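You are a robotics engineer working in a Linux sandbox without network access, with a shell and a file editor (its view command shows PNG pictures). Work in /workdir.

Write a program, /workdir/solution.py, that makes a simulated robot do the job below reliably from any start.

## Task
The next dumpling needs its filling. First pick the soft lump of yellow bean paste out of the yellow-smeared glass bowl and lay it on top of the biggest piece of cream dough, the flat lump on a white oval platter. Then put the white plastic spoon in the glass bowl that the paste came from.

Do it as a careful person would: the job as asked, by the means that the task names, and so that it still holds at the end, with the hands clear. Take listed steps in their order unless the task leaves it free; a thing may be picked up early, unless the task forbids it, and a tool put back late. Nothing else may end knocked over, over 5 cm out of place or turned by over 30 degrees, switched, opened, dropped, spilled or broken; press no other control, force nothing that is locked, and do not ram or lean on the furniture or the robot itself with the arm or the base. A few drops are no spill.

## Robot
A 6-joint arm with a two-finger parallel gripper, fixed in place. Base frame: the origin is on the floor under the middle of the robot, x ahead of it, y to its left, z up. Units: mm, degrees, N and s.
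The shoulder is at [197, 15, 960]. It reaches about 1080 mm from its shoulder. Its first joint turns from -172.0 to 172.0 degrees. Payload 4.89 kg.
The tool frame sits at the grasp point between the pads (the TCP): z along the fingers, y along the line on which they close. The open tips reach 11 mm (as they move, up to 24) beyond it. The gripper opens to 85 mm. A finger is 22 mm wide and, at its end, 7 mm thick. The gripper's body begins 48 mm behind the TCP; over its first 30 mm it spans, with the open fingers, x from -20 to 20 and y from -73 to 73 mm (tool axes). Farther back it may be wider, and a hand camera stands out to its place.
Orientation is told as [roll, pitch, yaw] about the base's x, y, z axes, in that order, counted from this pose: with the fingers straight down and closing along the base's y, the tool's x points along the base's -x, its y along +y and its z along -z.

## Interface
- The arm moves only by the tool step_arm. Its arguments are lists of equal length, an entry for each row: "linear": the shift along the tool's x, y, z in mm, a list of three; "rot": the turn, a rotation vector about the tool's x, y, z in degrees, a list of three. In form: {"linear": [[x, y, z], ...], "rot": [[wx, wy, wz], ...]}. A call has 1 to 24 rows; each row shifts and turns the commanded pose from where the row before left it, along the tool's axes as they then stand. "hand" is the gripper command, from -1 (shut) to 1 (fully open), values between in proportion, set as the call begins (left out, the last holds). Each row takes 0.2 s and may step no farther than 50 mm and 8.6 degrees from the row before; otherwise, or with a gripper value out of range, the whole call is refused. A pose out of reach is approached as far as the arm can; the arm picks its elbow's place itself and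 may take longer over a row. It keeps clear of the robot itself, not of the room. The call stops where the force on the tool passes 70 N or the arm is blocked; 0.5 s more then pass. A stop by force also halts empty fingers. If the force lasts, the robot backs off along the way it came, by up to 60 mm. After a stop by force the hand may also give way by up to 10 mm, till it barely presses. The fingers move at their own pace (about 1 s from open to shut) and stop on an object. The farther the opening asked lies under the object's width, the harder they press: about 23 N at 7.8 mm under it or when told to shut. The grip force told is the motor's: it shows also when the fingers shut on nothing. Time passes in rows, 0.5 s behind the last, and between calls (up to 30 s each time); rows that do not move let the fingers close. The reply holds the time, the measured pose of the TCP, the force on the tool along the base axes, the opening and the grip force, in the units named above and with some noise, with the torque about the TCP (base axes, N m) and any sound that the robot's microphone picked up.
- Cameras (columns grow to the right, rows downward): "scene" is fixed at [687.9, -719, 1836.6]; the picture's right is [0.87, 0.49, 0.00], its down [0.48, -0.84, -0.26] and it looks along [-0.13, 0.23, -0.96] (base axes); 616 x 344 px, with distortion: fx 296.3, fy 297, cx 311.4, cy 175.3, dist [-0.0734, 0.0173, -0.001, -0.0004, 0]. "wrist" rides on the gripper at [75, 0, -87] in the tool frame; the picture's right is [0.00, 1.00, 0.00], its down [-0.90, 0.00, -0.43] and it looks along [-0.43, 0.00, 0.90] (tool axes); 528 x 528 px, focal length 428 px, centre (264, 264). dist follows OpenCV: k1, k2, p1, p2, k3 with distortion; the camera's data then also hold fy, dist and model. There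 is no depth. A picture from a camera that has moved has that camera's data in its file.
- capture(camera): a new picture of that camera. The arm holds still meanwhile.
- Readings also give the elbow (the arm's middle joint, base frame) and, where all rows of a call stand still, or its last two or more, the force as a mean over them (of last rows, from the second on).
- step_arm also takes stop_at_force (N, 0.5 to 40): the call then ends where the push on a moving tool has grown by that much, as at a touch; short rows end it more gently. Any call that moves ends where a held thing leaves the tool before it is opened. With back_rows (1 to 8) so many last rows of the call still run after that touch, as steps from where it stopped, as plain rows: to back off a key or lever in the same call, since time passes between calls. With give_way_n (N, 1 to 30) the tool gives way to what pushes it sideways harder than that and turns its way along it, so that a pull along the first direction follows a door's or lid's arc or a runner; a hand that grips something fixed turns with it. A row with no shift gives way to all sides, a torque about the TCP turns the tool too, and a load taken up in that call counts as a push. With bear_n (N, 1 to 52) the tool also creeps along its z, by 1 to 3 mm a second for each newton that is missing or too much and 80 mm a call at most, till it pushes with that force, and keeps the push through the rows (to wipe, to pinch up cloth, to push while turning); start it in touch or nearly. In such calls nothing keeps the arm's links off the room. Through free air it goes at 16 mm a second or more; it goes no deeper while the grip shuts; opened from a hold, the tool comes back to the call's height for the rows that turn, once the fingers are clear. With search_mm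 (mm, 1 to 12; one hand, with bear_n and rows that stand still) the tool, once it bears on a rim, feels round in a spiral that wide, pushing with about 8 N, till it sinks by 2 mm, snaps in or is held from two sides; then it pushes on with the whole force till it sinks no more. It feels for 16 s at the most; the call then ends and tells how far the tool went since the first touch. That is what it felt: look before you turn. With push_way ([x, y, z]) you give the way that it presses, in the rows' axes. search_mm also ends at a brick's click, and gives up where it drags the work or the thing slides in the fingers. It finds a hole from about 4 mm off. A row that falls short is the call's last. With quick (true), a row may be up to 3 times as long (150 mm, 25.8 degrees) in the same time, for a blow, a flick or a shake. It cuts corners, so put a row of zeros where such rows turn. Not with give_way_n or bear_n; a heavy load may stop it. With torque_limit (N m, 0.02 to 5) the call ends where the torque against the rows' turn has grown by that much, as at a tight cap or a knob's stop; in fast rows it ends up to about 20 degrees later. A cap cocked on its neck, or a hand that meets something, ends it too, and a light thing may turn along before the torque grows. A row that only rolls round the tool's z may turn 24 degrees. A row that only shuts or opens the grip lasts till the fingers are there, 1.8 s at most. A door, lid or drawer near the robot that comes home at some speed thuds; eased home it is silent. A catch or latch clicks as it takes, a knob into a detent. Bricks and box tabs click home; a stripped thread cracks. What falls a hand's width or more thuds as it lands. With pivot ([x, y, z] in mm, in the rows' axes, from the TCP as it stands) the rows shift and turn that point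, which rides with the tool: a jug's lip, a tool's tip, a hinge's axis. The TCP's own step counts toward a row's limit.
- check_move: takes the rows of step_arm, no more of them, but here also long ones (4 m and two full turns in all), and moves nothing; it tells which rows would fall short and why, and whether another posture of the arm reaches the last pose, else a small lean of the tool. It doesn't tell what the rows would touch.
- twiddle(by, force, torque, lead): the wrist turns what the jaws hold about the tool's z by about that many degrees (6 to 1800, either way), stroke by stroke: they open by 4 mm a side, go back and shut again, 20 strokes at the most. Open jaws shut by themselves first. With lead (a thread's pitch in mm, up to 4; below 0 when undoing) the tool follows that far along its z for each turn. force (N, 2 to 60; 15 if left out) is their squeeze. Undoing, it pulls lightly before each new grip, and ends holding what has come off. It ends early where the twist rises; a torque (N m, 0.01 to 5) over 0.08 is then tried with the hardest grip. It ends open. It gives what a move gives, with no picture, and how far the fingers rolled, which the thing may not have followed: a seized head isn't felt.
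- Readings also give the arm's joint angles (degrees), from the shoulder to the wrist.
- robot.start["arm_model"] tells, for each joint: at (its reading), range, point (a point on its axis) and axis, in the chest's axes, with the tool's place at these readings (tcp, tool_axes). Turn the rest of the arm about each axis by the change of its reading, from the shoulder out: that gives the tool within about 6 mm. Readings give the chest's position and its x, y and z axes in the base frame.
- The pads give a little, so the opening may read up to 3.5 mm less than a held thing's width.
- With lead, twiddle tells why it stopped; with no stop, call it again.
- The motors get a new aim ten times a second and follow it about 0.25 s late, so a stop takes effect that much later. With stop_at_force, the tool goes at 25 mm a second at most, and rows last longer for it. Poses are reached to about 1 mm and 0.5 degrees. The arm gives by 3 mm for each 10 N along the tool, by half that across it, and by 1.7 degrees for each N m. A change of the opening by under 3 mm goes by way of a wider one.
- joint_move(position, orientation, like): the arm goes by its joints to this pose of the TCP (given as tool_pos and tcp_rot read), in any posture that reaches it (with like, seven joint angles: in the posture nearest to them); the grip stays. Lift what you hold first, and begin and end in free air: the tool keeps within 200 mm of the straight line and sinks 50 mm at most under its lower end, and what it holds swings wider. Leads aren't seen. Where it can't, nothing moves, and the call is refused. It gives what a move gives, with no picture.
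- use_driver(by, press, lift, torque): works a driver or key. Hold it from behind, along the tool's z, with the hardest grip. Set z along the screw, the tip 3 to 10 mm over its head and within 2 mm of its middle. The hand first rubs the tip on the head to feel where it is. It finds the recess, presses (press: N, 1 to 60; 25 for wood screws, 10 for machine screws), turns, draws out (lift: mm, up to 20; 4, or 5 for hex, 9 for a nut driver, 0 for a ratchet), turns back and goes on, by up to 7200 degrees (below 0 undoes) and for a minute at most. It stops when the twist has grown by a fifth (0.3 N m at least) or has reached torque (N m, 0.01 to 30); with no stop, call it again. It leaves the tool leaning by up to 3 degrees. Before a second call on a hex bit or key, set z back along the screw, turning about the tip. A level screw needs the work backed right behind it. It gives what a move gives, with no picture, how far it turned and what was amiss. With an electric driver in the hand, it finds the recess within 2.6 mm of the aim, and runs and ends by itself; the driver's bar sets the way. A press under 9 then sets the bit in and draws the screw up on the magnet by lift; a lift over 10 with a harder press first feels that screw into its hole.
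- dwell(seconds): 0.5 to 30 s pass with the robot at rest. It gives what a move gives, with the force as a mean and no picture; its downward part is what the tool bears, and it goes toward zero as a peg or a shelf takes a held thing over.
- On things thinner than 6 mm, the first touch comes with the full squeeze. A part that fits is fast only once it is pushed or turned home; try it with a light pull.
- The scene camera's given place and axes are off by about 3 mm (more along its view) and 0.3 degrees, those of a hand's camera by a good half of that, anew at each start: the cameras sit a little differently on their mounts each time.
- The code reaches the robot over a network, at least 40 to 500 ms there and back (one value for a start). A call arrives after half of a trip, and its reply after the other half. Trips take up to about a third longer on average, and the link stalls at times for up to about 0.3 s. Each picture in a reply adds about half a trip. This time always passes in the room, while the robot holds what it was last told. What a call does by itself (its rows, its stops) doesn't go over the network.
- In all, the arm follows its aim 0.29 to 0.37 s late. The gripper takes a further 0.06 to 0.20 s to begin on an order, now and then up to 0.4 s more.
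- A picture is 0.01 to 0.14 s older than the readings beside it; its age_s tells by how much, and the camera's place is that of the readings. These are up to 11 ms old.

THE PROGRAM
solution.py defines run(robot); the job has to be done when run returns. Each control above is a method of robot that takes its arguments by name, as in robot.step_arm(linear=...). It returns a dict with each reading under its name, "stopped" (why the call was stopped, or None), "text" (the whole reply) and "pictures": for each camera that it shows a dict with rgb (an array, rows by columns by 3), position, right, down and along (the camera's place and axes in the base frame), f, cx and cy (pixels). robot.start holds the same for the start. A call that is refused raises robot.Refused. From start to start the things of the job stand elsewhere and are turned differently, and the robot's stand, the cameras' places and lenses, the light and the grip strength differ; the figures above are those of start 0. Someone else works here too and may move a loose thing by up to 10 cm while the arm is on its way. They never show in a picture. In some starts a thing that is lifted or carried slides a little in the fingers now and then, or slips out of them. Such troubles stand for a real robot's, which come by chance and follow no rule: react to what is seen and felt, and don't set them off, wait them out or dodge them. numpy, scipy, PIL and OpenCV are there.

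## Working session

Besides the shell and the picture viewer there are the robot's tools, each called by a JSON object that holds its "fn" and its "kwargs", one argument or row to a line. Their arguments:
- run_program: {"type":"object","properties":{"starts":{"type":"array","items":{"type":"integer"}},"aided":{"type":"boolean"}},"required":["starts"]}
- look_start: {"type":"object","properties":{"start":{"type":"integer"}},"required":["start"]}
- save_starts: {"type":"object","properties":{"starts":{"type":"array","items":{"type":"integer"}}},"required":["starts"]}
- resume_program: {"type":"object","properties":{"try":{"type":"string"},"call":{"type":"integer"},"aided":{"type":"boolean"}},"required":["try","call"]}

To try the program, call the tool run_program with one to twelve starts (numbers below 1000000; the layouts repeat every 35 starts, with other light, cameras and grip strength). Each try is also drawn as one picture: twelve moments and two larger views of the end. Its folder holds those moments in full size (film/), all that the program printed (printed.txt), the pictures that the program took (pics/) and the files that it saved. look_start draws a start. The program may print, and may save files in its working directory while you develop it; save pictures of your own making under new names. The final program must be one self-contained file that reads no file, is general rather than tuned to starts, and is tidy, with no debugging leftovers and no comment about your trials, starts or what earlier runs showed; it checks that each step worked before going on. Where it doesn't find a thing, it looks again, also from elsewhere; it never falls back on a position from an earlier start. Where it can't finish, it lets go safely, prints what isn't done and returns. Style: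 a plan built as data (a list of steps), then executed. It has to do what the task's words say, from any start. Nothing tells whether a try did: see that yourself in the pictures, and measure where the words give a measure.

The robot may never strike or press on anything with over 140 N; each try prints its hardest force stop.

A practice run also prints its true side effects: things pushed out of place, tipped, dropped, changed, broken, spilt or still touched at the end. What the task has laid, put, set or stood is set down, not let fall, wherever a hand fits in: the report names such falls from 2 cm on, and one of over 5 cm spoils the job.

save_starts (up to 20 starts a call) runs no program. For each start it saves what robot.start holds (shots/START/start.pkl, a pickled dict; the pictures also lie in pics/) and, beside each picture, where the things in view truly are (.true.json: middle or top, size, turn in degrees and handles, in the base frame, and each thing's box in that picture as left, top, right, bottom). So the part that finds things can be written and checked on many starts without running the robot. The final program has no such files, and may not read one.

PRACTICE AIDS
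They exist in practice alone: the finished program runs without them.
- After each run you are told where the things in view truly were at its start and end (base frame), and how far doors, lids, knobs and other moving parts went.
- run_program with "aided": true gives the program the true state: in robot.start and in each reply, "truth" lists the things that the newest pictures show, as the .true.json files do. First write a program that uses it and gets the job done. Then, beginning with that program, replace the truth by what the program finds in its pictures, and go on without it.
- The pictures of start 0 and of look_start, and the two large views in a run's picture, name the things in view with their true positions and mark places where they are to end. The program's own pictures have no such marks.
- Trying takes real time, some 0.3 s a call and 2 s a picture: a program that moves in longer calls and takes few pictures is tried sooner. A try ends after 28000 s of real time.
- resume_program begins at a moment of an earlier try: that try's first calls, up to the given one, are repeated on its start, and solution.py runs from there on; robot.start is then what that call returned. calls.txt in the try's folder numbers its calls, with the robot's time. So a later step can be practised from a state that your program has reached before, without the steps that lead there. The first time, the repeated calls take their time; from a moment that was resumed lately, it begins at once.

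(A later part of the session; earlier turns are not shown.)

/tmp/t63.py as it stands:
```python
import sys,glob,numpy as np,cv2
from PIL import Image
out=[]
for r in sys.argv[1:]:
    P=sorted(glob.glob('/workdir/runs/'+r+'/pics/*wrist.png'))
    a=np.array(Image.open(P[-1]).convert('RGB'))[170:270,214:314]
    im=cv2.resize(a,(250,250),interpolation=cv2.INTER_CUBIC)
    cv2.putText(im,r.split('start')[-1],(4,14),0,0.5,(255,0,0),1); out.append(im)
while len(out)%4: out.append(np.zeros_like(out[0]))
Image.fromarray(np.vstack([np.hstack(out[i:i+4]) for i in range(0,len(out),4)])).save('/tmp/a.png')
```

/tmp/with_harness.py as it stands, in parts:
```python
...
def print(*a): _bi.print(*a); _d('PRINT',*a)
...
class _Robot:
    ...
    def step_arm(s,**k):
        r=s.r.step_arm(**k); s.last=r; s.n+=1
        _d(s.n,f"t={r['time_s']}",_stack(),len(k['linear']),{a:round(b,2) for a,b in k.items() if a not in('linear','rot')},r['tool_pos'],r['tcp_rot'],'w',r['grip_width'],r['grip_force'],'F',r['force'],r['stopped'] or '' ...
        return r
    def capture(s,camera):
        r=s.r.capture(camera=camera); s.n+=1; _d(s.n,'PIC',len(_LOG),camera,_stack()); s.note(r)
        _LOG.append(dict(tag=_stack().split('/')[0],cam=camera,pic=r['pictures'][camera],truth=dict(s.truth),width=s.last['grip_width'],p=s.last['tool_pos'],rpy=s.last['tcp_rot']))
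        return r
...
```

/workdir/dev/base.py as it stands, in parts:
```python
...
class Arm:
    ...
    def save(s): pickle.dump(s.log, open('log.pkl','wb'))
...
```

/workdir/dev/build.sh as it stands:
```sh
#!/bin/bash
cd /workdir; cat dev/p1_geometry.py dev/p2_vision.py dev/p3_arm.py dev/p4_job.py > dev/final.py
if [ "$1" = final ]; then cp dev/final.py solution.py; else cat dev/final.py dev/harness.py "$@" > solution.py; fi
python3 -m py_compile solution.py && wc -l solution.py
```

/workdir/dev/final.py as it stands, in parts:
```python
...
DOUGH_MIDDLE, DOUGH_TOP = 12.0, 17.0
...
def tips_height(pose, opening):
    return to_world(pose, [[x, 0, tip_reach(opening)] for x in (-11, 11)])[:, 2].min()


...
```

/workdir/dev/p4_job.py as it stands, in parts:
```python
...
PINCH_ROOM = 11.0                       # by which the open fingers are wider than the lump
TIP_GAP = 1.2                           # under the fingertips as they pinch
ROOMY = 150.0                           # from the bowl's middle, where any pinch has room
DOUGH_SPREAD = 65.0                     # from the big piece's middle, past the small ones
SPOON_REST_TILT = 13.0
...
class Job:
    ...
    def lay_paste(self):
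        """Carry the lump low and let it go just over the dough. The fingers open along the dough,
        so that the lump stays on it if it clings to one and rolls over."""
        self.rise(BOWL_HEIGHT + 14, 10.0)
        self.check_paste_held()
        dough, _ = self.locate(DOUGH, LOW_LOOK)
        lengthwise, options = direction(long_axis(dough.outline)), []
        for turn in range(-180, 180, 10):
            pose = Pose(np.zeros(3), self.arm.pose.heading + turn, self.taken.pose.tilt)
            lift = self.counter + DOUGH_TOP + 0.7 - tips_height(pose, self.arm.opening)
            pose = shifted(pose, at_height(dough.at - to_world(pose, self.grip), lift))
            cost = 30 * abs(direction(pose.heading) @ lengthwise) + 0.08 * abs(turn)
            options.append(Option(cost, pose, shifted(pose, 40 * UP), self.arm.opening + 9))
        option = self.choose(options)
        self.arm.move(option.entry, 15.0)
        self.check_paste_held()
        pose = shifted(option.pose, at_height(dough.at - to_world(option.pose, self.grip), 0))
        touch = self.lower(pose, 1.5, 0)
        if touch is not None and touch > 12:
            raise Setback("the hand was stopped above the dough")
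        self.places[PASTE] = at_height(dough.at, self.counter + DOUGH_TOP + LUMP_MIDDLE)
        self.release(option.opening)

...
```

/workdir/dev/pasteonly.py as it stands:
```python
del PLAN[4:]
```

```bash
cd /workdir; cat dev/p2_vision.py
```

```text
# ---------------------------------------------------------------- seeing

def blur(image, sigma):
    return cv2.GaussianBlur(image, (0, 0), sigma) if sigma > 0.3 else image


def disc(radius):
    size = 2 * max(1, round(radius)) + 1
    return cv2.getStructuringElement(cv2.MORPH_ELLIPSE, (size, size))


def opened(mask, radius):
    return cv2.morphologyEx(mask.astype(np.uint8), cv2.MORPH_OPEN, disc(radius))


def closed(mask, radius):
    return cv2.morphologyEx(mask.astype(np.uint8), cv2.MORPH_CLOSE, disc(radius))


def grown(mask, radius):
    return cv2.dilate(mask.astype(np.uint8), disc(radius)) > 0


def outlines(mask):
    return cv2.findContours(mask.astype(np.uint8), cv2.RETR_EXTERNAL, cv2.CHAIN_APPROX_NONE)[0]


def filled(shape, contour):
    return cv2.drawContours(np.zeros(shape, np.uint8), [contour], 0, 1, -1) > 0


def stone_colour(rgb):
    """Mean colour of the speckled counter, against which all colours are judged."""
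    rgb = rgb.astype(np.float32) + 4
    grey, smooth = np.log(rgb[..., 1]), blur(rgb, 3)
    speckle = cv2.medianBlur(np.abs(blur(grey, 0.7) - blur(grey, 3)), 5)
    speckle = cv2.erode(blur(speckle, 2), disc(4))
    plain = (smooth.min(2) > 0.65 * smooth.max(2)) & (smooth[..., 1] > 0.6 * np.median(rgb))
    stone = smooth[plain & (speckle >= np.percentile(speckle[plain], 75))]
    return np.median(stone / stone[:, 1:2], 0)


def channels(rgb):
    """Log brightness, and red and blue relative to green."""
    logs = np.log(np.maximum(rgb, 1))
    return logs[..., 1], logs[..., 0] - logs[..., 1], logs[..., 2] - logs[..., 1]


class View:
    """One picture with its camera, balanced so that the counter is grey."""

    def __init__(self, picture, stone, correction=0.0):
        self.picture = picture
        self.eye = np.array(picture["position"], float) + correction
        self.axes = np.array([picture[k] for k in ("right", "down", "along")], float).T
        raw = picture["rgb"]
        rgb = (raw.astype(np.float32) + 4) / stone.astype(np.float32)
        burnt_yellow = (raw[..., 0] > 245) & (raw[..., 2] < 180)
        rgb[..., 0] = np.maximum(rgb[..., 0], 1.1 * rgb[..., 1] * burnt_yellow)
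        self.rgb = rgb
        self.clear = np.ones(raw.shape[:2], np.float32)

    def project(self, points):
        local = (np.asarray(points, float) - self.eye) @ self.axes
        depth = np.maximum(local[..., 2], 1.0)
        x, y = (np.clip(local[..., k] / depth, -1.6, 1.6) for k in (0, 1))
        k1, k2, p1, p2, k3 = self.picture.get("dist", np.zeros(5))
        r2 = x * x + y * y
        gain = 1 + r2 * (k1 + r2 * (k2 + r2 * k3))
        x, y = (x * gain + 2 * p1 * x * y + p2 * (r2 + 2 * x * x),
                y * gain + 2 * p2 * x * y + p1 * (r2 + 2 * y * y))
        f = self.picture["f"]
        return np.stack([f * x + self.picture["cx"] - 0.5,
                         self.picture.get("fy", f) * y + self.picture["cy"] - 0.5],
                        -1).astype(np.float32)

    def hide(self, points, margin=3):
        """Leave out the part of the picture that these points cover."""
        hull = cv2.convexHull(np.round(self.project(points)).astype(np.int32))
        self.clear[grown(filled(self.clear.shape, hull), margin)] = 0

    def pixel_size(self, point):
        return np.linalg.norm(point - self.eye) / self.picture["f"]

    def sample(self, points, image):
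        """Values of the image at a table of points, and which of them are in sight."""
        where = self.project(points)
        return (cv2.remap(image, where, None, cv2.INTER_LINEAR, borderMode=cv2.BORDER_REPLICATE),
                cv2.remap(self.clear, where, None, cv2.INTER_LINEAR) > 0.99)


class Chart:
    """A square of a level plane, as the view shows it, seen from straight above."""

    def __init__(self, view, centre, half, cell):
        self.cell = cell
        self.corner = np.array(centre, float) - [half, half, 0]
        count = int(2 * half / cell) + 1
        points = self.place(np.stack(np.meshgrid(np.arange(count), np.arange(count)), -1))
        image = blur(view.rgb, 0.4 * cell / view.pixel_size(np.array(centre, float)))
        self.rgb, self.seen = view.sample(points, image)

    def place(self, cells):
        cells = np.asarray(cells, float)
        return self.corner + np.insert(cells * self.cell, 2, 0, axis=-1)

    def colours(self, smoothing=0.0):
        return channels(blur(self.rgb, smoothing / self.cell))


def cell_for(view, point, finest):
    return float(np.clip(0.5 * view.pixel_size(point), finest, 2.0))


def paste_coloured(red, blue):
    """Deep yellow, or browned by a pinch."""
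    return ((blue < -0.42) | ((red > 0.18) & (blue < -0.1))) & (red < 0.6)


def shows_paste(view, point):
    _, red, blue = Chart(view, point, 4, 0.5).colours(0.7)
    return np.mean(paste_coloured(red, blue)) > 0.5


def find_lump(view, near, radius):
    """The compact lump of paste; the smear in the bowl is paler and ragged."""
    chart = Chart(view, near, radius + 25, cell_for(view, near, 0.5))
    _, red, blue = chart.colours(0.7)
    coloured = chart.seen & paste_coloured(red, blue)
    least_richness = 0.81 - 0.055 * chart.cell      # from afar the colour is washed out
    best, best_rank = None, 0.0
    for least_red in (-0.03, 0.035, 0.07):
        yellow = closed(coloured & (red > least_red), 2 / chart.cell)
        for contour in outlines(opened(yellow, 2.5 / chart.cell)):
            area = (cv2.contourArea(contour) + len(contour) / 2) * chart.cell ** 2
            if not 160 < area < 1100:
                continue
            short, long = sorted(np.add(cv2.minAreaRect(contour)[1], 1) * chart.cell)
            inside = filled(yellow.shape, contour)
            depth, warmth = -np.percentile(blue[inside], 25), np.median(red[inside])
            at = chart.place(np.argwhere(inside).mean(0)[::-1])
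            if (long > 55 or area < 0.6 * short * long or depth < 0.48
                    or depth + 3 * warmth < least_richness or apart(at, near) > radius):
                continue
            around = grown(inside, 10 / chart.cell) & ~inside
            alone = 1 - np.mean(blue[around] < -0.35)
            rank = (min(depth, 0.75) + 4 * min(warmth, 0.11) + 0.5 * alone
                    + 0.3 * min(area / 500, 1) - 0.2 * apart(at, near) / radius)
            if rank > best_rank + 0.03:
                best, best_rank = Patch(at, chart.place(contour[:, 0])), rank
    return best


def find_clutter(view, near):
    """Square millimetres round the lump that are taken up by something other than the ground."""
    chart = Chart(view, near, 50, 1.0)
    _, red, blue = chart.colours(1.5)
    warmth = red - blue
    other = (np.abs(warmth - np.median(warmth)) > 0.12) | (np.abs(red - np.median(red)) > 0.2)
    other &= chart.seen & ~grown(blue < -0.3, 4)
    return chart.place(np.argwhere(opened(other, 2))[:, ::-1])


def find_rims(view, near, radius):
    """Middles of the bowls' rims, each with the share of yellow inside; near is at rim height."""
    chart = Chart(view, near, radius + BOWL_RADIUS + 10, cell_for(view, near, 1.5))
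    light = chart.colours(1.3)[0]
    _, red, blue = chart.colours(2.0)
    seen = ~grown(~chart.seen, 3)
    slope = np.stack(np.gradient(light, chart.cell)[::-1])
    slope *= seen / (np.hypot(*slope) + 0.015)
    span = int(BOWL_RADIUS / chart.cell) + 3
    offsets = np.stack(np.meshgrid(*[np.arange(-span, span + 1) * chart.cell] * 2))
    distance = np.maximum(np.hypot(*offsets), 1e-6)
    ring = np.clip(1 - np.abs(distance - BOWL_RADIUS - 0.7) / (1.5 * chart.cell), 0, 1)
    ring, inside = ring / ring.sum(), (distance < BOWL_RADIUS) / np.sum(distance < BOWL_RADIUS)

    def gather(image, kernel):
        return cv2.filter2D(image.astype(np.float32), -1, kernel, borderType=cv2.BORDER_CONSTANT)

    votes = -sum(gather(s, ring * o / distance) for s, o in zip(slope, offsets))
    score = votes / np.sqrt(np.maximum(gather(seen, ring), 0.45))
    yellow = gather(seen * (blue < -0.2) * (red > -0.05) * (red < 0.12), inside)
    convincing = 0.2 if radius < 200 else 0.39      # a wide search meets more chance rings
    rims = []
    while score.max() > convincing:
        cell = cv2.minMaxLoc(score)[3]
        rims.append((chart.place(cell), yellow[cell[::-1]]))
        cv2.circle(score, cell, int(1.7 * BOWL_RADIUS / chart.cell), 0, -1)
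    return [rim for rim in rims if apart(rim[0], near) <= radius]


def find_bowl(view, near, radius):
    """The glass bowl that is smeared with more yellow than the lump alone would show."""
    at, yellow = max(find_rims(view, near, radius), key=lambda rim: rim[1], default=(None, 0))
    return Patch(at) if yellow > 0.034 else None


def white_patches(chart):
    """Convex outlines of the large bluish-white surfaces, each with its own mask."""
    light, red, blue = chart.colours(1.5)
    white = chart.seen & (red - blue < -0.17) & (red - blue > -0.42) & (red > -0.17)
    if not white.any():
        return []
    white &= light > np.percentile(light[white], 70) - 0.45
    white = closed(opened(white, 3 / chart.cell), 3 / chart.cell)
    return [(cv2.convexHull(c), filled(white.shape, c) & (white > 0)) for c in outlines(white)
            if cv2.contourArea(c) * chart.cell ** 2 > 4000]


def dough_within(chart, hull, white):
    """Inner radius and core of the widest cream patch on this platter, paste included."""
    light, red, blue = (c - np.median(c[white]) for c in chart.colours(0.8))
    inside = ~grown(~filled(white.shape, hull), 4 / chart.cell)
    paste = grown((red - blue > 0.6) & (red > 0.08), 4.5 / chart.cell)
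    cream = ((red - blue > 0.075) & (red > 0.02) & (light > -0.55)) | paste
    cream &= inside & chart.seen
    for gap in cv2.findContours(cream.astype(np.uint8), cv2.RETR_LIST, cv2.CHAIN_APPROX_NONE)[0]:
        if cv2.contourArea(gap) * chart.cell ** 2 < 120:
            cream |= filled(cream.shape, gap)
    depth = cv2.distanceTransform(cream.astype(np.uint8), cv2.DIST_L2, 5) * chart.cell
    if not 16 < depth.max() < 33:
        return None
    labels = cv2.connectedComponents((depth > 0.75 * depth.max()).astype(np.uint8))[1]
    core = chart.place(np.argwhere(labels == labels.flat[np.argmax(depth)])[:, ::-1])
    return depth.max(), Patch(core.mean(0), core)


def find_dough(view, near, radius):
    """Middle of the biggest piece of dough on a white platter."""
    chart = Chart(view, near, radius + 110, cell_for(view, near, 0.8))
    found = [dough_within(chart, *patch) for patch in white_patches(chart)]
    found = [f for f in found if f and apart(f[1].at, near) <= radius]
    return max(found, key=lambda f: f[0])[1] if found else None


def find_platter_rim(view, near):
    """Points round the rim of the platter at this place; none unless all of it is in sight."""
    chart = Chart(view, near, 330, 2.0)
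    for hull, _ in white_patches(chart):
        whole = 0.75 < cv2.contourArea(hull) * chart.cell ** 2 / PLATTER_AREA < 1.25
        if whole and cv2.pointPolygonTest(hull, [330 / chart.cell] * 2, False) > 0:
            return chart.place(outlines(filled(chart.seen.shape, hull))[0][:, 0])
    return np.empty((0, 3))


def spoon_edge(inner, outer):
    """How much a step of colour looks like the spoon's edge: it is whiter than the counter
    and the glass, and warmer than the platter."""
    (light_a, red_a, blue_a), (light_b, red_b, blue_b) = inner, outer
    whiter = (light_a + blue_a - light_b - blue_b) / 0.16
    warmer = (red_a - blue_a - red_b + blue_b) / 0.08
    tint = np.exp(-((red_a - blue_a + 0.145) / 0.11) ** 4)
    return np.tanh(np.maximum(whiter, np.minimum(warmer, 4 + 2 * whiter))) * tint


def fit_spoon(views, start, spread):
    """Fit the spoon's outline to the views; spread is that of x, y, z, heading and tilt."""
    points, normals = spoon_outline(80)
    random = np.random.default_rng(0)
    first, spread = np.array([*start.at, start.heading, start.tilt]), np.array(spread, float)
    mean, scatter = first, np.diag(spread ** 2)
    for width in (3.0, 2.0, 1.2):
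        gaps = [max(width, view.pixel_size(start.at)) for view in views]
        images = [blur(v.rgb, 0.45 * g / v.pixel_size(start.at)) for v, g in zip(views, gaps)]
        for _ in range(6):
            tries = random.multivariate_normal(mean, scatter, 300)
            poses = Spoon(tries[:, :3], tries[:, 3], tries[:, 4])
            scores = []
            for view, image, gap in zip(views, images, gaps):
                inner, seen_in = view.sample(spoon_points(poses, points - gap * normals), image)
                outer, seen_out = view.sample(spoon_points(poses, points + gap * normals), image)
                seen = seen_in & seen_out
                edge = spoon_edge(channels(inner), channels(outer))
                scores.append((edge * seen).sum(1) / np.maximum(seen.sum(1), 0.6 * len(points)))
            rank = np.mean(scores, 0) - 0.002 * (((tries - first) / spread) ** 2).sum(1)
            best = np.argsort(-rank)[:30]
            mean = tries[best].mean(0)
            scatter = 1.3 * np.cov(tries[best].T) + np.diag((0.02 * spread) ** 2)
    return Spoon(mean[:3], wrap(mean[3]), mean[4]), float(np.min(scores, 0)[best[0]])


def find_spoon(view, near, radius):
    """Slide the spoon's outline over the view in all directions and refine the best match."""
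    pad = 60
    chart = Chart(view, near, radius + 75, 1.6)
    colours = np.stack(chart.colours(1.3))
    edges = []
    for heading in range(0, 360, 15):
        step = np.round(direction(heading)[:2] * 2.2).astype(int)
        inner, outer = (np.roll(colours, tuple(s * step), (2, 1)) for s in (1, -1))
        edge = np.where(chart.seen, spoon_edge(inner, outer), 0.3).astype(np.float32)
        edges.append(np.pad(edge, pad))
    points, normals = spoon_outline(40)
    size, matches = len(chart.seen), []
    for heading, tilt in product(range(0, 360, 4), (0.0, 14.0)):
        outline = spoon_points(Spoon(near, heading, tilt), points) - view.eye
        cells = (view.eye + outline * (near[2] - view.eye[2]) / outline[:, 2:] - near) / chart.cell
        cells = np.clip(np.round(cells).astype(int), -pad, pad) + pad
        ways = np.round((heading_of(normals.T) + heading) / 15).astype(int) % len(edges)
        total = sum(edges[w][y:y + size, x:x + size] for (x, y, _), w in zip(cells, ways))
        _, peak, _, cell = cv2.minMaxLoc(total)
        matches.append((peak, Spoon(chart.place(cell), heading, tilt)))
    rough = max(matches, key=lambda match: match[0])[1]
    spoon, score = fit_spoon([view], rough, (4, 4, 8, 3, 6))
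    return spoon if score > 0.55 and apart(spoon.at, near) <= radius else None


def counter_height(views, near):
    """The level at which the counter's speckles coincide in two views."""
    def likeness(z, cell):
        charts = [Chart(view, at_height(near, z), 110, cell) for view in views]
        both = charts[0].seen & charts[1].seen
        a, b = ((c.colours()[0] - c.colours(4 * cell)[0]).clip(-0.2, 0.2)[both] for c in charts)
        return float(a @ b / (np.linalg.norm(a) * np.linalg.norm(b) + 1e-9))

    rough = max(near[2] + np.arange(-80.0, 81, 8), key=lambda z: likeness(z, 2.5))
    fine = max(rough + np.arange(-6, 6.1, 0.5), key=lambda z: likeness(z, 1.0))
    if likeness(fine, 1.0) < 0.25:
        raise Setback("the counter's height cannot be made out")
    return fine


Thing = namedtuple("Thing", "name find height range")      # range: how far off it is sought
PASTE = Thing("bean paste", find_lump, LUMP_MIDDLE, 750)
DOUGH = Thing("big piece of dough", find_dough, DOUGH_MIDDLE, 750)
BOWL = Thing("paste bowl", find_bowl, BOWL_HEIGHT, 750)
SPOON = Thing("spoon", find_spoon, 20.0, 260)
```

```bash
cd /workdir; python3 - <<'E'
p='dev/p4_job.py'
s=open(p).read()
s=s.replace('''TIP_GAP = 1.2                           # under the fingertips as they pinch
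''','''TIP_GAP = 1.2                           # under the fingertips as they pinch
DOUGH_GAP = 2.7                         # under them as they let go, since a touch marks dough
''')
s=s.replace("lift = self.counter + DOUGH_TOP + 0.7 - tips_height(pose, self.arm.opening)","lift = self.counter + DOUGH_TOP + DOUGH_GAP - tips_height(pose, self.arm.opening)")
open(p,'w').write(s)
E
dev/build.sh dev/pasteonly.py
```

```text
1282 solution.py
```

{"fn": "run_program", "kwargs": {
  "starts": [165,169,160,152],
  "aided": true
}}

```text
start 165: the program ran to its end; ended at 66 s after 31 calls; force stops 0; side effects: none; picture: runs/082_start165/film.png
truly, at the start (base frame, mm): bean paste lump middle [741.0, -560.0, 805.0]; dough lump middle [748.0, -277.0, 810.0]; plastic spoon middle [859.0, -298.0, 823.0], turned -174.0 degrees; glass paste bowl middle [726.0, -695.0, 832.0], turned 82.0 degrees; leaf shred middle [583.0, -459.0, 801.0]; leaf shred middle [588.0, -468.0, 801.0]
truly, at the end (base frame, mm): bean paste lump middle [747.0, -277.0, 821.0]; dough lump middle [748.0, -277.0, 810.0]; plastic spoon middle [859.0, -298.0, 823.0], turned -174.0 degrees; glass paste bowl middle [726.0, -695.0, 832.0], turned 82.0 degrees; dough piece middle [776.0, -280.0, 811.0]; dough piece middle [784.0, -298.0, 811.0]; oval platter middle [793.0, -323.0, 818.0], turned -150.0 degrees; untied leaf parcel middle [842.0, -380.0, 810.0]; untied leaf parcel middle [810.0, -410.0, 811.0]; tied leaf parcel middle [1089.0, -185.0, 810.0]; glass oil bowl middle [992.0, -579.0, 832.0], turned -135.0 degrees
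truly, parts that move: top island drawer unit drawer slides from 0 (shut) to 475 (open) mm: 0 at the start, 0 to 0 on the way, 0 at the end
Done: the paste lies on the dough and the spoon in the paste bowl.

start 169: the program ran to its end; ended at 69 s after 29 calls; force stops 0; side effects: none; picture: runs/082_start169/film.png
truly, at the start (base frame, mm): bean paste lump middle [706.0, -525.0, 805.0]; dough lump middle [712.0, -242.0, 810.0]; plastic spoon middle [824.0, -263.0, 823.0], turned -174.0 degrees; glass paste bowl middle [629.0, -701.0, 832.0], turned -52.0 degrees; dough piece middle [741.0, -245.0, 811.0]; dough piece middle [749.0, -263.0, 811.0]; oval platter middle [758.0, -288.0, 818.0], turned -151.0 degrees
truly, at the end (base frame, mm): bean paste lump middle [726.0, -249.0, 821.0]; dough lump middle [712.0, -242.0, 810.0]; plastic spoon middle [824.0, -263.0, 823.0], turned -174.0 degrees; glass paste bowl middle [629.0, -701.0, 832.0], turned -52.0 degrees; dough piece middle [741.0, -245.0, 811.0]; dough piece middle [749.0, -263.0, 811.0]; oval platter middle [758.0, -288.0, 818.0], turned -151.0 degrees; untied leaf parcel middle [806.0, -345.0, 810.0]; untied leaf parcel middle [775.0, -375.0, 811.0]; rice bowl middle [1013.0, -417.0, 826.0], turned -135.0 degrees; glass oil bowl middle [956.0, -544.0, 832.0], turned -135.0 degrees
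truly, parts that move: top island drawer unit drawer slides from 0 (shut) to 475 (open) mm: 0 at the start, 0 to 0 on the way, 0 at the end
Done: the paste lies on the dough and the spoon in the paste bowl.

start 160: the program ran to its end; ended at 103 s after 49 calls; force stops 0; side effects: none; picture: runs/082_start160/film.png
truly, at the start (base frame, mm): bean paste lump middle [706.0, -524.0, 805.0]; dough lump middle [712.0, -242.0, 810.0]; plastic spoon middle [824.0, -263.0, 823.0], turned -174.0 degrees; glass paste bowl middle [670.0, -621.0, 832.0], turned -136.0 degrees; leaf shred middle [547.0, -424.0, 801.0]; leaf shred middle [553.0, -433.0, 801.0]
truly, at the end (base frame, mm): bean paste lump middle [711.0, -243.0, 821.0]; dough lump middle [712.0, -242.0, 810.0]; plastic spoon middle [824.0, -263.0, 823.0], turned -174.0 degrees; glass paste bowl middle [670.0, -621.0, 832.0], turned -136.0 degrees; dough piece middle [741.0, -245.0, 811.0]; dough piece middle [749.0, -263.0, 811.0]; oval platter middle [758.0, -288.0, 818.0], turned -150.0 degrees; untied leaf parcel middle [806.0, -345.0, 810.0]; untied leaf parcel middle [775.0, -374.0, 811.0]; rice bowl middle [1013.0, -417.0, 826.0], turned -135.0 degrees; tied leaf parcel middle [1054.0, -150.0, 810.0]; tied leaf parcel middle [1064.0, -182.0, 813.0]; leaf tie middle [1083.0, -225.0, 817.0]; glass oil bowl middle [956.0, -544.0, 832.0], turned -135.0 degrees; tied leaf parcel middle [1091.0, -153.0, 810.0]
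truly, parts that move: top island drawer unit drawer slides from 0 (shut) to 475 (open) mm: 0 at the start, 0 to 0 on the way, 0 at the end
Done: the paste lies on the dough and the spoon in the paste bowl.

start 152: the program ran to its end; ended at 113 s after 49 calls; force stops 0; side effects: none; picture: runs/082_start152/film.png
truly, at the start (base frame, mm): bean paste lump middle [706.0, -595.0, 805.0]; dough lump middle [712.0, -313.0, 810.0]; plastic spoon middle [824.0, -334.0, 823.0], turned -174.0 degrees; glass paste bowl middle [620.0, -657.0, 832.0], turned -3.0 degrees; dough piece middle [741.0, -315.0, 811.0]; dough piece middle [749.0, -334.0, 811.0]; oval platter middle [758.0, -358.0, 818.0], turned -150.0 degrees
truly, at the end (base frame, mm): bean paste lump middle [711.0, -313.0, 821.0]; dough lump middle [712.0, -313.0, 810.0]; plastic spoon middle [824.0, -334.0, 823.0], turned -174.0 degrees; glass paste bowl middle [620.0, -657.0, 832.0], turned -3.0 degrees; dough piece middle [741.0, -315.0, 811.0]; dough piece middle [749.0, -334.0, 811.0]; oval platter middle [758.0, -358.0, 818.0], turned -150.0 degrees; untied leaf parcel middle [806.0, -416.0, 810.0]; untied leaf parcel middle [775.0, -445.0, 811.0]; rice bowl middle [1013.0, -487.0, 826.0], turned -135.0 degrees; tied leaf parcel middle [1054.0, -221.0, 810.0]; tied leaf parcel middle [1064.0, -253.0, 813.0]; leaf tie middle [1083.0, -296.0, 817.0]; glass oil bowl middle [956.0, -614.0, 832.0], turned -135.0 degrees; tied leaf parcel middle [1091.0, -224.0, 810.0]
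truly, parts that move: top island drawer unit drawer slides from 0 (shut) to 475 (open) mm: 0 at the start, 0 to 0 on the way, 0 at the end
Done: the paste lies on the dough and the spoon in the paste bowl.
```

```bash
cd /workdir; python3 /tmp/t63.py 081_start165 081_start169 080_start160 080_start152 082_start165 082_start169 082_start160 082_start152; grep -n "lay_paste\|check_paste" runs/082_start169/debug.txt | tail -20; tail -22 runs/082_start169/debug.txt
```

```text
40:17 t=43.1 lay_paste/rise/move/send 10 {} [703.4, -524.8, 902.1] [-0.1, 0.2, -44.9] w 18.8 0.3 F [0.0, 0.0, -0.5]  
41:18 PIC 5 wrist lay_paste/check_paste_held/view_of
44:19 t=47.5 lay_paste/locate/look/travel/move/send 13 {} [750.9, -260.5, 884.9] [0.2, 5.1, -20.9] w 18.8 0.4 F [0.2, -0.6, 0.4]  
45:20 PIC 6 wrist lay_paste/locate/look/view_of
49:21 t=50.5 lay_paste/move/send 6 {} [707.3, -243.5, 883.8] [0.0, 0.1, -11.1] w 18.8 0.1 F [0.0, -0.2, 0.0]  
50:22 PIC 7 wrist lay_paste/check_paste_held/view_of
53:23 t=53.9 lay_paste/lower/feel/send 8 {'stop_at_force': 2.5} [707.5, -243.5, 855.7] [0.0, 0.2, -11.1] w 18.8 0.4 F [-0.1, 0.4, 0.3]  
54:24 t=56.7 lay_paste/lower/feel/send 9 {'stop_at_force': 1.5} [707.6, -243.6, 843.2] [0.0, 0.2, -11.1] w 18.8 0.4 F [1.0, 0.1, -0.4]  
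56:25 t=58.2 lay_paste/release/set_opening 1 {'hand': -0.35} [707.6, -243.6, 843.2] [0.0, 0.2, -11.1] w 27.7 0.2 F [0.2, 0.4, -0.2]  
57:26 t=64.1 lay_paste/release/move/send 24 {} [707.5, -243.7, 873.9] [0.0, 0.2, -11.1] w 27.7 0.1 F [0.9, -0.6, -0.9]  
58:27 t=66.5 lay_paste/release/rise/move/send 7 {} [707.4, -243.5, 944.1] [0.0, 0.2, -11.1] w 27.7 0.1 F [-0.7, -0.4, -0.5]  
59:28 t=68.4 check_paste/lies_at/locate/look/travel/move/send 4 {} [699.6, -241.0, 1019.8] [-0.1, 5.0, -20.8] w 27.7 0.1 F [0.2, 0.7, -0.1]  
60:29 PIC 8 wrist check_paste/lies_at/locate/look/view_of
19 t=47.5 lay_paste/locate/look/travel/move/send 13 {} [750.9, -260.5, 884.9] [0.2, 5.1, -20.9] w 18.8 0.4 F [0.2, -0.6, 0.4]  
20 PIC 6 wrist lay_paste/locate/look/view_of
      TRUE bean paste lump [752.0, -261.0, 864.0] None None
       spot ('big piece of dough', array([ 708.2, -245.6,  811.9]), 120, '->', (array([ 708. , -244.5,  811.9]),))
       choose (1.8, (array([ 706.6, -244. ,  843.8]), -10.9, -0.1), 27.8, None, 'counter', 799.9)
21 t=50.5 lay_paste/move/send 6 {} [707.3, -243.5, 883.8] [0.0, 0.1, -11.1] w 18.8 0.1 F [0.0, -0.2, 0.0]  
22 PIC 7 wrist lay_paste/check_paste_held/view_of
      TRUE bean paste lump [710.0, -244.0, 863.0] None None
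       find_lump (array([ 708.6, -244. ,  863.8]), 18, '->', (array([ 708.4, -243.9,  863.8]),), array([16. , 36.9]))
23 t=53.9 lay_paste/lower/feel/send 8 {'stop_at_force': 2.5} [707.5, -243.5, 855.7] [0.0, 0.2, -11.1] w 18.8 0.4 F [-0.1, 0.4, 0.3]  
24 t=56.7 lay_paste/lower/feel/send 9 {'stop_at_force': 1.5} [707.6, -243.6, 843.2] [0.0, 0.2, -11.1] w 18.8 0.4 F [1.0, 0.1, -0.4]  
       lower None
25 t=58.2 lay_paste/release/set_opening 1 {'hand': -0.35} [707.6, -243.6, 843.2] [0.0, 0.2, -11.1] w 27.7 0.2 F [0.2, 0.4, -0.2]  
26 t=64.1 lay_paste/release/move/send 24 {} [707.5, -243.7, 873.9] [0.0, 0.2, -11.1] w 27.7 0.1 F [0.9, -0.6, -0.9]  
27 t=66.5 lay_paste/release/rise/move/send 7 {} [707.4, -243.5, 944.1] [0.0, 0.2, -11.1] w 27.7 0.1 F [-0.7, -0.4, -0.5]  
28 t=68.4 check_paste/lies_at/locate/look/travel/move/send 4 {} [699.6, -241.0, 1019.8] [-0.1, 5.0, -20.8] w 27.7 0.1 F [0.2, 0.7, -0.1]  
29 PIC 8 wrist check_paste/lies_at/locate/look/view_of
      TRUE bean paste lump [726.0, -249.0, 821.0] None None
       spot ('bean paste', array([ 708. , -244.5,  822.4]), 120, '->', (array([ 724.4, -249.3,  822.4]),))
       spot ('big piece of dough', array([ 708. , -244.5,  811.9]), 120, '->', (array([ 715. , -244.8,  811.9]),))
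       resting [ 724.4 -249.3  822.4]
PRINT Done: the paste lies on the dough and the spoon in the paste bowl.
```

View /tmp/a.png

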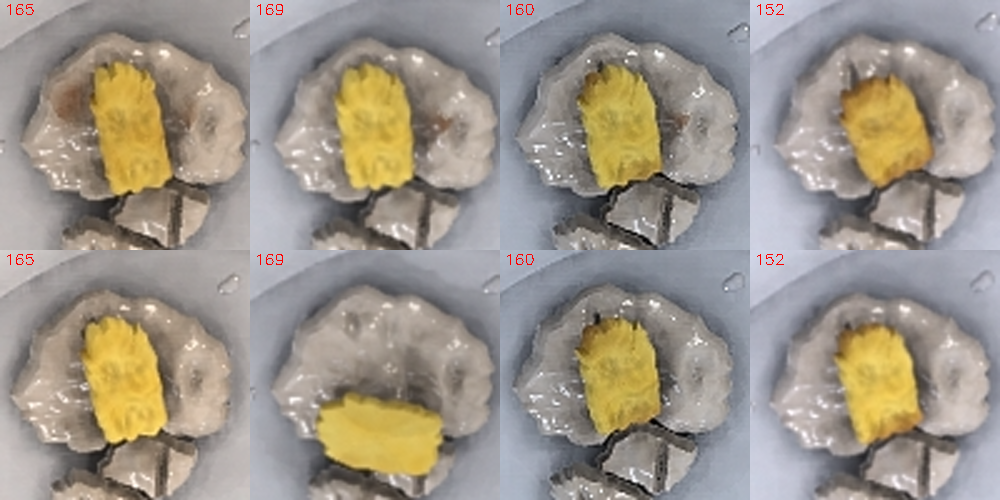

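```bash
cd /workdir; cat dev/stick.py; echo ---; cat dev/watch.py; echo ---; cat runs/082_start169/calls.txt | tail -12; ls runs/082_start169 runs/082_start169/film runs/082_start169/pics; head -45 runs/082_start169/debug.txt
```

```text
N=14
def run(robot):
    R=_Robot(robot); job=Job(R); job.survey(); out=[]; keep=[]
    def true():
        R.capture(camera='wrist'); return np.array(R.truth['bean paste lump']['centre'],float)
    pin=job.pinches
    for k in range(N):
        job.pinches=lambda l,v,m:(o._replace(closed=18.6) for o in pin(l,v,False) if o.opening<40)
        try: job.grip_paste()
        except Setback as e: out.append(str(e)[:20]); break
        arm=job.arm; p=arm.aim; w=arm.opening
        arm.move(shifted(p,25*UP),10.0); a=true()
        arm.move(shifted(p,1.0*UP),5.0)
        arm.set_opening(w+9); job.held=None
        arm.move(backed(arm.aim,8),1.4); m=true()
        arm.move(backed(arm.aim,22),1.4); b=true()
        job.places[PASTE]=b
        d=(b-a)@axes_of(p.heading,0); stuck=apart(a,b)>3.5 or m[2]>806.5
        out.append('w%.1f%s'%(w,' LOST' if a[2]<820 else '')+(' STUCK %.0f,%.0f z%.0f,%.0f'%(d[0],d[1],m[2],b[2]) if stuck else ''))
        if stuck: keep+=_LOG[-3:]
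        if b[2]>806.5: out.append('side'); break
    print(' | '.join(out)); _pk.dump(keep,open('log.pkl','wb'))
---

# practice only: a picture right after opening
_rel=Job.release
def _release(self,opening):
    self.arm.set_opening(opening); self.view_of("wrist"); self.taken=None
    self.rise(FREE_HEIGHT,15.0); self.view_of("wrist")
---
18 43.6 s capture
19 47.5 s step_arm
20 47.9 s capture
21 50.5 s step_arm
22 51.0 s capture
23 53.9 s step_arm
24 56.7 s step_arm
25 58.2 s step_arm
26 64.1 s step_arm
27 66.5 s step_arm
28 68.4 s step_arm
29 68.8 s capture
runs/082_start169:
calls.txt
debug.txt
film
film.png
log.pkl
pics
printed.txt
solution.py

runs/082_start169/film:
00_0s.png
01_6s.png
02_18s.png
03_24s.png
04_29s.png
05_37s.png
06_37s.png
07_43s.png
08_51s.png
09_57s.png
10_64s.png
11_69s.png

runs/082_start169/pics:
000_scene.json
000_scene.png
000_wrist.json
000_wrist.png
003_wrist.json
003_wrist.png
005_wrist.json
005_wrist.png
008_wrist.json
008_wrist.png
010_wrist.json
010_wrist.png
016_wrist.json
016_wrist.png
024_wrist.json
024_wrist.png
026_wrist.json
026_wrist.png
029_wrist.json
029_wrist.png
038_wrist.json
038_wrist.png
      TRUE bean paste lump [706.0, -525.0, 805.0] None None
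      TRUE dough lump [712.0, -242.0, 810.0] None None
      TRUE plastic spoon [824.0, -263.0, 823.0] -174.0 14
      TRUE glass paste bowl [629.0, -701.0, 832.0] -52.0 0
       spot ('bean paste', array([ 552.6, -399.8,  805.5]), 750, '->', (array([ 711.1, -521.1,  805.5]),))
1 t=5.4 survey/look/travel/move/send 16 {} [672.7, -541.1, 1025.8] [0.0, 5.0, -38.5] w 85.2 0.1 F [0.4, -0.1, 0.7]  
2 PIC 0 wrist survey/look/view_of
3 t=8.2 survey/look/travel/move/send 5 {} [723.2, -478.5, 1025.8] [0.0, 5.0, -38.5] w 85.2 0.1 F [0.0, 0.4, -0.1]  
4 PIC 1 wrist survey/look/view_of
       counter_height 801.0
       spot ('bean paste', array([ 711.1, -521.1,  806.5]), 750, '->', (array([ 711.4, -521. ,  806.5]),))
       find_lump (array([ 711.4, -521. ,  806.5]), 20, '->', (array([ 703.7, -524.5,  806.5]),), array([21.3, 36.3]))
       spot ('bean paste', array([ 711.4, -521. ,  806.5]), 750, '->', (array([ 703.6, -524.4,  806.5]),))
       spot ('big piece of dough', array([ 553. , -399.8,  813. ]), 750, '->', (array([ 708.2, -245.6,  813. ]),))
       find_rims [(array([ 627.2, -701.6]), 0.14)]
       spot ('paste bowl', array([ 708.2, -245.6,  865. ]), 750, '->', (array([ 627.2, -701.6,  865. ]),))
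       fit_spoon (1, (array([ 820.9, -264.1,  821.8]), 6.8, 12.4), 0.88)
       spot ('spoon', array([ 708.2, -245.6,  821. ]), 260, '->', (array([ 820.9, -264.1,  821.8]), 6.8, 12.4))
       find_rims [(array([ 627.1, -701.1]), 0.139)]
5 t=18.1 grip_paste/pinch/locate/look/travel/move/send 4 {} [696.0, -518.5, 1002.9] [0.0, 4.9, -39.0] w 85.2 0.1 F [-0.7, 0.2, 0.4]  
6 PIC 2 wrist grip_paste/pinch/locate/look/view_of
       spot ('bean paste', array([ 703.6, -524.4,  806.5]), 120, '->', (array([ 703.3, -524.2,  806.5]),))
       find_rims [(array([ 771.3, -364.7]), 0.0), (array([ 861.3, -609.2]), -0.0)]
       spot ('paste bowl', array([ 703.3, -524.2,  865. ]), 190, '->', None)
7 t=20.8 grip_paste/pinch/second_look/look_past_glass/look/travel/move/send 4 {} [740.0, -463.6, 1002.7] [0.0, 5.0, -39.0] w 85.2 0.0 F [-0.5, -0.4, -1.4]  
8 PIC 3 wrist grip_paste/pinch/second_look/look_past_glass/look/view_of
       find_lump (array([ 703.3, -524.2,  806.5]), 25, '->', (array([ 704. , -524.5,  806.5]),), array([21.7, 36.4]))
       crossing (array([ 703.7, -524.5,  805.8]), 0.6307212677731096)
       choose (0.2, (array([ 703.7, -524.5,  824.5]), 315.0, 0.0), 32.2, 18.810066392180275, 'counter', 801.0)
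9 t=23.7 grip_paste/pinch/hover/set_opening 1 {'hand': -0.24} [739.9, -463.9, 1002.6] [0.0, 4.9, -39.0] w 32.7 0.0 F [0.6, -0.9, -0.2]  
10 t=25.8 grip_paste/pinch/hover/move/send 5 {} [703.2, -523.3, 931.9] [-0.1, 0.1, -44.9] w 32.7 0.1 F [-0.1, -0.5, 0.3]  
11 t=29.3 grip_paste/pinch/hover/feel/send 12 {'stop_at_force': 4.0} [703.0, -524.7, 886.5] [-0.1, 0.1, -44.9] w 32.7 0.0 F [-0.3, 0.5, 0.4]  
12 PIC 4 wrist grip_paste/pinch/hover/view_of
       find_lump (array([ 703.7, -524.5,  805.8]), 10, '->', (array([ 704. , -524.5,  805.8]),), array([20.9, 36.1]))
13 t=33.5 grip_paste/pinch/floor_beside/lower/feel/send 13 {'stop_at_force': 3.5} [703.8, -525.0, 837.4] [-0.1, 0.2, -44.9] w 32.7 0.2 F [-0.4, 0.7, 0.7]  
14 t=36.5 grip_paste/pinch/floor_beside/lower/feel/send 16 {'stop_at_force': 2.5} [702.9, -524.9, 823.2] [-0.1, 0.1, -44.9] w 32.7 0.5 F [0.4, -0.6, 1.7] stopped in row 10: the force on the tool changed by as much as was asked; the commanded pose now lies on the row's line, as far along as the tool got 
       lower -1.3271583727453162
15 t=38.1 grip_paste/pinch/move/send 3 {} [702.9, -524.9, 825.4] [-0.1, 0.2, -44.9] w 32.7 0.0 F [0.7, 0.1, 1.3]  
16 t=40.0 grip_paste/pinch/close_softly/set_opening 1 {'hand': -0.56} [702.9, -524.8, 825.4] [-0.1, 0.2, -44.9] w 18.8 0.6 F [0.1, 0.6, -0.7]  
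17 t=43.1 lay_paste/rise/move/send 10 {} [703.4, -524.8, 902.1] [-0.1, 0.2, -44.9] w 18.8 0.3 F [0.0, 0.0, -0.5]  
18 PIC 5 wrist lay_paste/check_paste_held/view_of
      TRUE bean paste lump [705.0, -527.0, 882.0] None None
       find_lump (array([ 704.5, -524.5,  882.1]), 18, '->', (array([ 704.2, -525.9,  882.1]),), array([15.6, 37.8]))
19 t=47.5 lay_paste/locate/look/travel/move/send 13 {} [750.9, -260.5, 884.9] [0.2, 5.1, -20.9] w 18.8 0.4 F [0.2, -0.6, 0.4]  
20 PIC 6 wrist lay_paste/locate/look/view_of
```

```bash
cd /workdir; cat > solution.py <<'E'
import numpy as np
def run(robot):
    def pic(tag):
        r=robot.capture(camera='wrist')
        print(tag,[t['centre'] for t in r.get('truth') or [] if t['name']=='bean paste lump'])
    pic('before')
    robot.step_arm(linear=[[0,0,0]],rot=[[0,0,0]],hand=27.8/42.5-1)
    pic('open')
    for k in range(7):
        r=robot.step_arm(linear=[[0,0,-1.4]]*3,rot=[[0,0,0]]*3); pic(r['tool_pos'])
E
```

```text
(no output)
```

{"fn": "resume_program", "kwargs": {
  "try": "082_start169",
  "call": 24,
  "aided": true
}}

```text
start 169: the program ran to its end; ended at 74 s after 17 calls; force stops 0; side effects: none; picture: runs/083_start169/film.png
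truly, at the start (base frame, mm): bean paste lump middle [706.0, -525.0, 805.0]; dough lump middle [712.0, -242.0, 810.0]; plastic spoon middle [824.0, -263.0, 823.0], turned -174.0 degrees; glass paste bowl middle [629.0, -701.0, 832.0], turned -52.0 degrees; dough piece middle [741.0, -245.0, 811.0]; dough piece middle [749.0, -263.0, 811.0]; oval platter middle [758.0, -288.0, 818.0], turned -151.0 degrees
truly, at the end (base frame, mm): bean paste lump middle [710.0, -243.0, 821.0]; dough lump middle [712.0, -242.0, 810.0]; plastic spoon middle [824.0, -263.0, 823.0], turned -174.0 degrees; glass paste bowl middle [629.0, -701.0, 832.0], turned -52.0 degrees; dough piece middle [741.0, -245.0, 811.0]; dough piece middle [749.0, -263.0, 811.0]; oval platter middle [758.0, -288.0, 818.0], turned -151.0 degrees; untied leaf parcel middle [806.0, -345.0, 810.0]; untied leaf parcel middle [775.0, -375.0, 811.0]; rice bowl middle [1013.0, -417.0, 826.0], turned -135.0 degrees; glass oil bowl middle [956.0, -544.0, 832.0], turned -135.0 degrees; oval platter middle [1142.0, -193.0, 818.0], turned -113.0 degrees
truly, parts that move: top island drawer unit drawer slides from 0 (shut) to 475 (open) mm: 0 at the start, 0 to 0 on the way, 0 at the end; second island drawer unit drawer slides from 0 (shut) to 475 (open) mm: 0 at the start, 0 to 0 on the way, 0 at the end; third island drawer unit drawer slides from 0 (shut) to 475 (open) mm: 0 at the start, 0 to 0 on the way, 0 at the end
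before [[710.0, -244.0, 823.0]]
open [[710.0, -243.0, 821.0]]
[707.4, -243.7, 847.8] [[710.0, -243.0, 821.0]]
[707.6, -243.8, 851.5] [[710.0, -243.0, 821.0]]
[707.5, -243.9, 856.0] [[710.0, -243.0, 821.0]]
[707.7, -243.9, 860.3] [[710.0, -243.0, 821.0]]
[707.6, -243.5, 864.4] [[710.0, -243.0, 821.0]]
[707.2, -243.6, 868.8] [[710.0, -243.0, 821.0]]
[707.6, -243.7, 873.1] [[710.0, -243.0, 821.0]]
```

```bash
cd /workdir; cat > solution.py <<'E'
import numpy as np
def run(robot):
    def pic(tag):
        r=robot.capture(camera='wrist')
        print(tag,[t['centre'] for t in r.get('truth') or [] if t['name']=='bean paste lump'])
    robot.step_arm(linear=[[0,0,0]],rot=[[0,0,0]],hand=27.8/42.5-1)
    pic('open')
    for k in range(7):
        r=robot.step_arm(linear=[[0,0,-1.4]]*3,rot=[[0,0,0]]*3); pic(r['tool_pos'])
E
cat > /tmp/t64.py <<'E'
import sys
from PIL import Image
ims=[Image.open(p).convert('RGB') for p in sys.argv[1:]]
print([i.size for i in ims])
E
python3 /tmp/t64.py runs/082_start169/film/09_57s.png runs/082_start169/film/10_64s.png
```

```text
[(640, 400), (640, 400)]
```

{"fn": "resume_program", "kwargs": {
  "try": "082_start169",
  "call": 24,
  "aided": true
}}

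```text
start 169: the program ran to its end; ended at 73 s after 16 calls; force stops 0; side effects: none; picture: runs/084_start169/film.png
truly, at the start (base frame, mm): bean paste lump middle [706.0, -525.0, 805.0]; dough lump middle [712.0, -242.0, 810.0]; plastic spoon middle [824.0, -263.0, 823.0], turned -174.0 degrees; glass paste bowl middle [629.0, -701.0, 832.0], turned -52.0 degrees; dough piece middle [741.0, -245.0, 811.0]; dough piece middle [749.0, -263.0, 811.0]; oval platter middle [758.0, -288.0, 818.0], turned -151.0 degrees
truly, at the end (base frame, mm): bean paste lump middle [710.0, -243.0, 821.0]; dough lump middle [712.0, -242.0, 810.0]; plastic spoon middle [824.0, -263.0, 823.0], turned -174.0 degrees; glass paste bowl middle [629.0, -701.0, 832.0], turned -52.0 degrees; dough piece middle [741.0, -245.0, 811.0]; dough piece middle [749.0, -263.0, 811.0]; oval platter middle [758.0, -288.0, 818.0], turned -151.0 degrees; untied leaf parcel middle [806.0, -345.0, 810.0]; untied leaf parcel middle [775.0, -375.0, 811.0]; rice bowl middle [1013.0, -417.0, 826.0], turned -135.0 degrees; glass oil bowl middle [956.0, -544.0, 832.0], turned -135.0 degrees; oval platter middle [1142.0, -193.0, 818.0], turned -113.0 degrees
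open [[710.0, -243.0, 821.0]]
[707.4, -243.7, 847.7] [[710.0, -243.0, 821.0]]
[707.6, -243.8, 851.7] [[710.0, -243.0, 821.0]]
[707.6, -243.9, 856.2] [[710.0, -243.0, 821.0]]
[707.8, -244.0, 860.3] [[710.0, -243.0, 821.0]]
[707.7, -243.6, 864.3] [[710.0, -243.0, 821.0]]
[707.4, -243.6, 868.9] [[710.0, -243.0, 821.0]]
[707.7, -243.8, 873.1] [[710.0, -243.0, 821.0]]
```

```bash
cd /workdir; cat > solution.py <<'E'
import numpy as np
def run(robot):
    def pic(tag):
        r=robot.capture(camera='wrist')
        print(tag,[t['centre'] for t in r.get('truth') or [] if t['name']=='bean paste lump'])
    pic('open')
    for k in range(7):
        r=robot.step_arm(linear=[[0,0,-1.4]]*3,rot=[[0,0,0]]*3); pic(r['tool_pos'])
E

```

```text
(no output)
```

{"fn": "resume_program", "kwargs": {
  "try": "082_start169",
  "call": 25,
  "aided": true
}}

```text
start 169: the program ran to its end; ended at 73 s after 15 calls; force stops 0; side effects: none; picture: runs/085_start169/film.png
truly, at the start (base frame, mm): bean paste lump middle [706.0, -525.0, 805.0]; dough lump middle [712.0, -242.0, 810.0]; plastic spoon middle [824.0, -263.0, 823.0], turned -174.0 degrees; glass paste bowl middle [629.0, -701.0, 832.0], turned -52.0 degrees; dough piece middle [741.0, -245.0, 811.0]; dough piece middle [749.0, -263.0, 811.0]; oval platter middle [758.0, -288.0, 818.0], turned -151.0 degrees
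truly, at the end (base frame, mm): bean paste lump middle [710.0, -243.0, 821.0]; dough lump middle [712.0, -242.0, 810.0]; plastic spoon middle [824.0, -263.0, 823.0], turned -174.0 degrees; glass paste bowl middle [629.0, -701.0, 832.0], turned -52.0 degrees; dough piece middle [741.0, -245.0, 811.0]; dough piece middle [749.0, -263.0, 811.0]; oval platter middle [758.0, -288.0, 818.0], turned -151.0 degrees; untied leaf parcel middle [806.0, -345.0, 810.0]; untied leaf parcel middle [775.0, -375.0, 811.0]; rice bowl middle [1013.0, -417.0, 826.0], turned -135.0 degrees; glass oil bowl middle [956.0, -544.0, 832.0], turned -135.0 degrees; oval platter middle [1142.0, -193.0, 818.0], turned -113.0 degrees
open [[710.0, -243.0, 821.0]]
[707.4, -243.8, 847.7] [[710.0, -243.0, 821.0]]
[707.6, -243.9, 851.8] [[710.0, -243.0, 821.0]]
[707.7, -243.8, 856.3] [[710.0, -243.0, 821.0]]
[707.8, -243.8, 860.2] [[710.0, -243.0, 821.0]]
[707.7, -243.8, 864.2] [[710.0, -243.0, 821.0]]
[707.6, -243.8, 868.6] [[710.0, -243.0, 821.0]]
[707.6, -243.8, 872.7] [[710.0, -243.0, 821.0]]
```

```bash
cd /workdir; cat > solution.py <<'E'
import numpy as np
def run(robot):
    def pic(tag):
        r=robot.capture(camera='wrist')
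        print(tag,[t['centre'] for t in r.get('truth') or [] if t['name']=='bean paste lump'])
    pic('risen')
    robot.dwell(seconds=2)
    pic('later')
E

```

```text
(no output)
```

{"fn": "resume_program", "kwargs": {
  "try": "082_start169",
  "call": 26,
  "aided": true
}}

```text
start 169: the program ran to its end; ended at 67 s after 3 calls; force stops 0; side effects: none; picture: runs/086_start169/film.png
truly, at the start (base frame, mm): bean paste lump middle [706.0, -525.0, 805.0]; dough lump middle [712.0, -242.0, 810.0]; plastic spoon middle [824.0, -263.0, 823.0], turned -174.0 degrees; glass paste bowl middle [629.0, -701.0, 832.0], turned -52.0 degrees; dough piece middle [741.0, -245.0, 811.0]; dough piece middle [749.0, -263.0, 811.0]; oval platter middle [758.0, -288.0, 818.0], turned -151.0 degrees
truly, at the end (base frame, mm): bean paste lump middle [710.0, -243.0, 821.0]; dough lump middle [712.0, -242.0, 810.0]; plastic spoon middle [824.0, -263.0, 823.0], turned -174.0 degrees; glass paste bowl middle [629.0, -701.0, 832.0], turned -52.0 degrees; dough piece middle [741.0, -245.0, 811.0]; dough piece middle [749.0, -263.0, 811.0]; oval platter middle [758.0, -288.0, 818.0], turned -151.0 degrees; untied leaf parcel middle [806.0, -345.0, 810.0]; untied leaf parcel middle [775.0, -375.0, 811.0]; rice bowl middle [1013.0, -417.0, 826.0], turned -135.0 degrees; glass oil bowl middle [956.0, -544.0, 832.0], turned -135.0 degrees; oval platter middle [1142.0, -193.0, 818.0], turned -113.0 degrees
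risen [[710.0, -243.0, 821.0]]
later [[710.0, -243.0, 821.0]]
```

```bash
cd /workdir; python3 - <<'E'
from PIL import Image
import numpy as np
ims=[Image.open(f'runs/082_start169/film/{n}.png').convert('RGB') for n in ('08_51s','09_57s','10_64s','11_69s')]
a=np.vstack([np.hstack([np.array(ims[0]),np.array(ims[1])]),np.hstack([np.array(ims[2]),np.array(ims[3])])])
Image.fromarray(a).save('/tmp/a.png')
E
```

```text
(no output)
```

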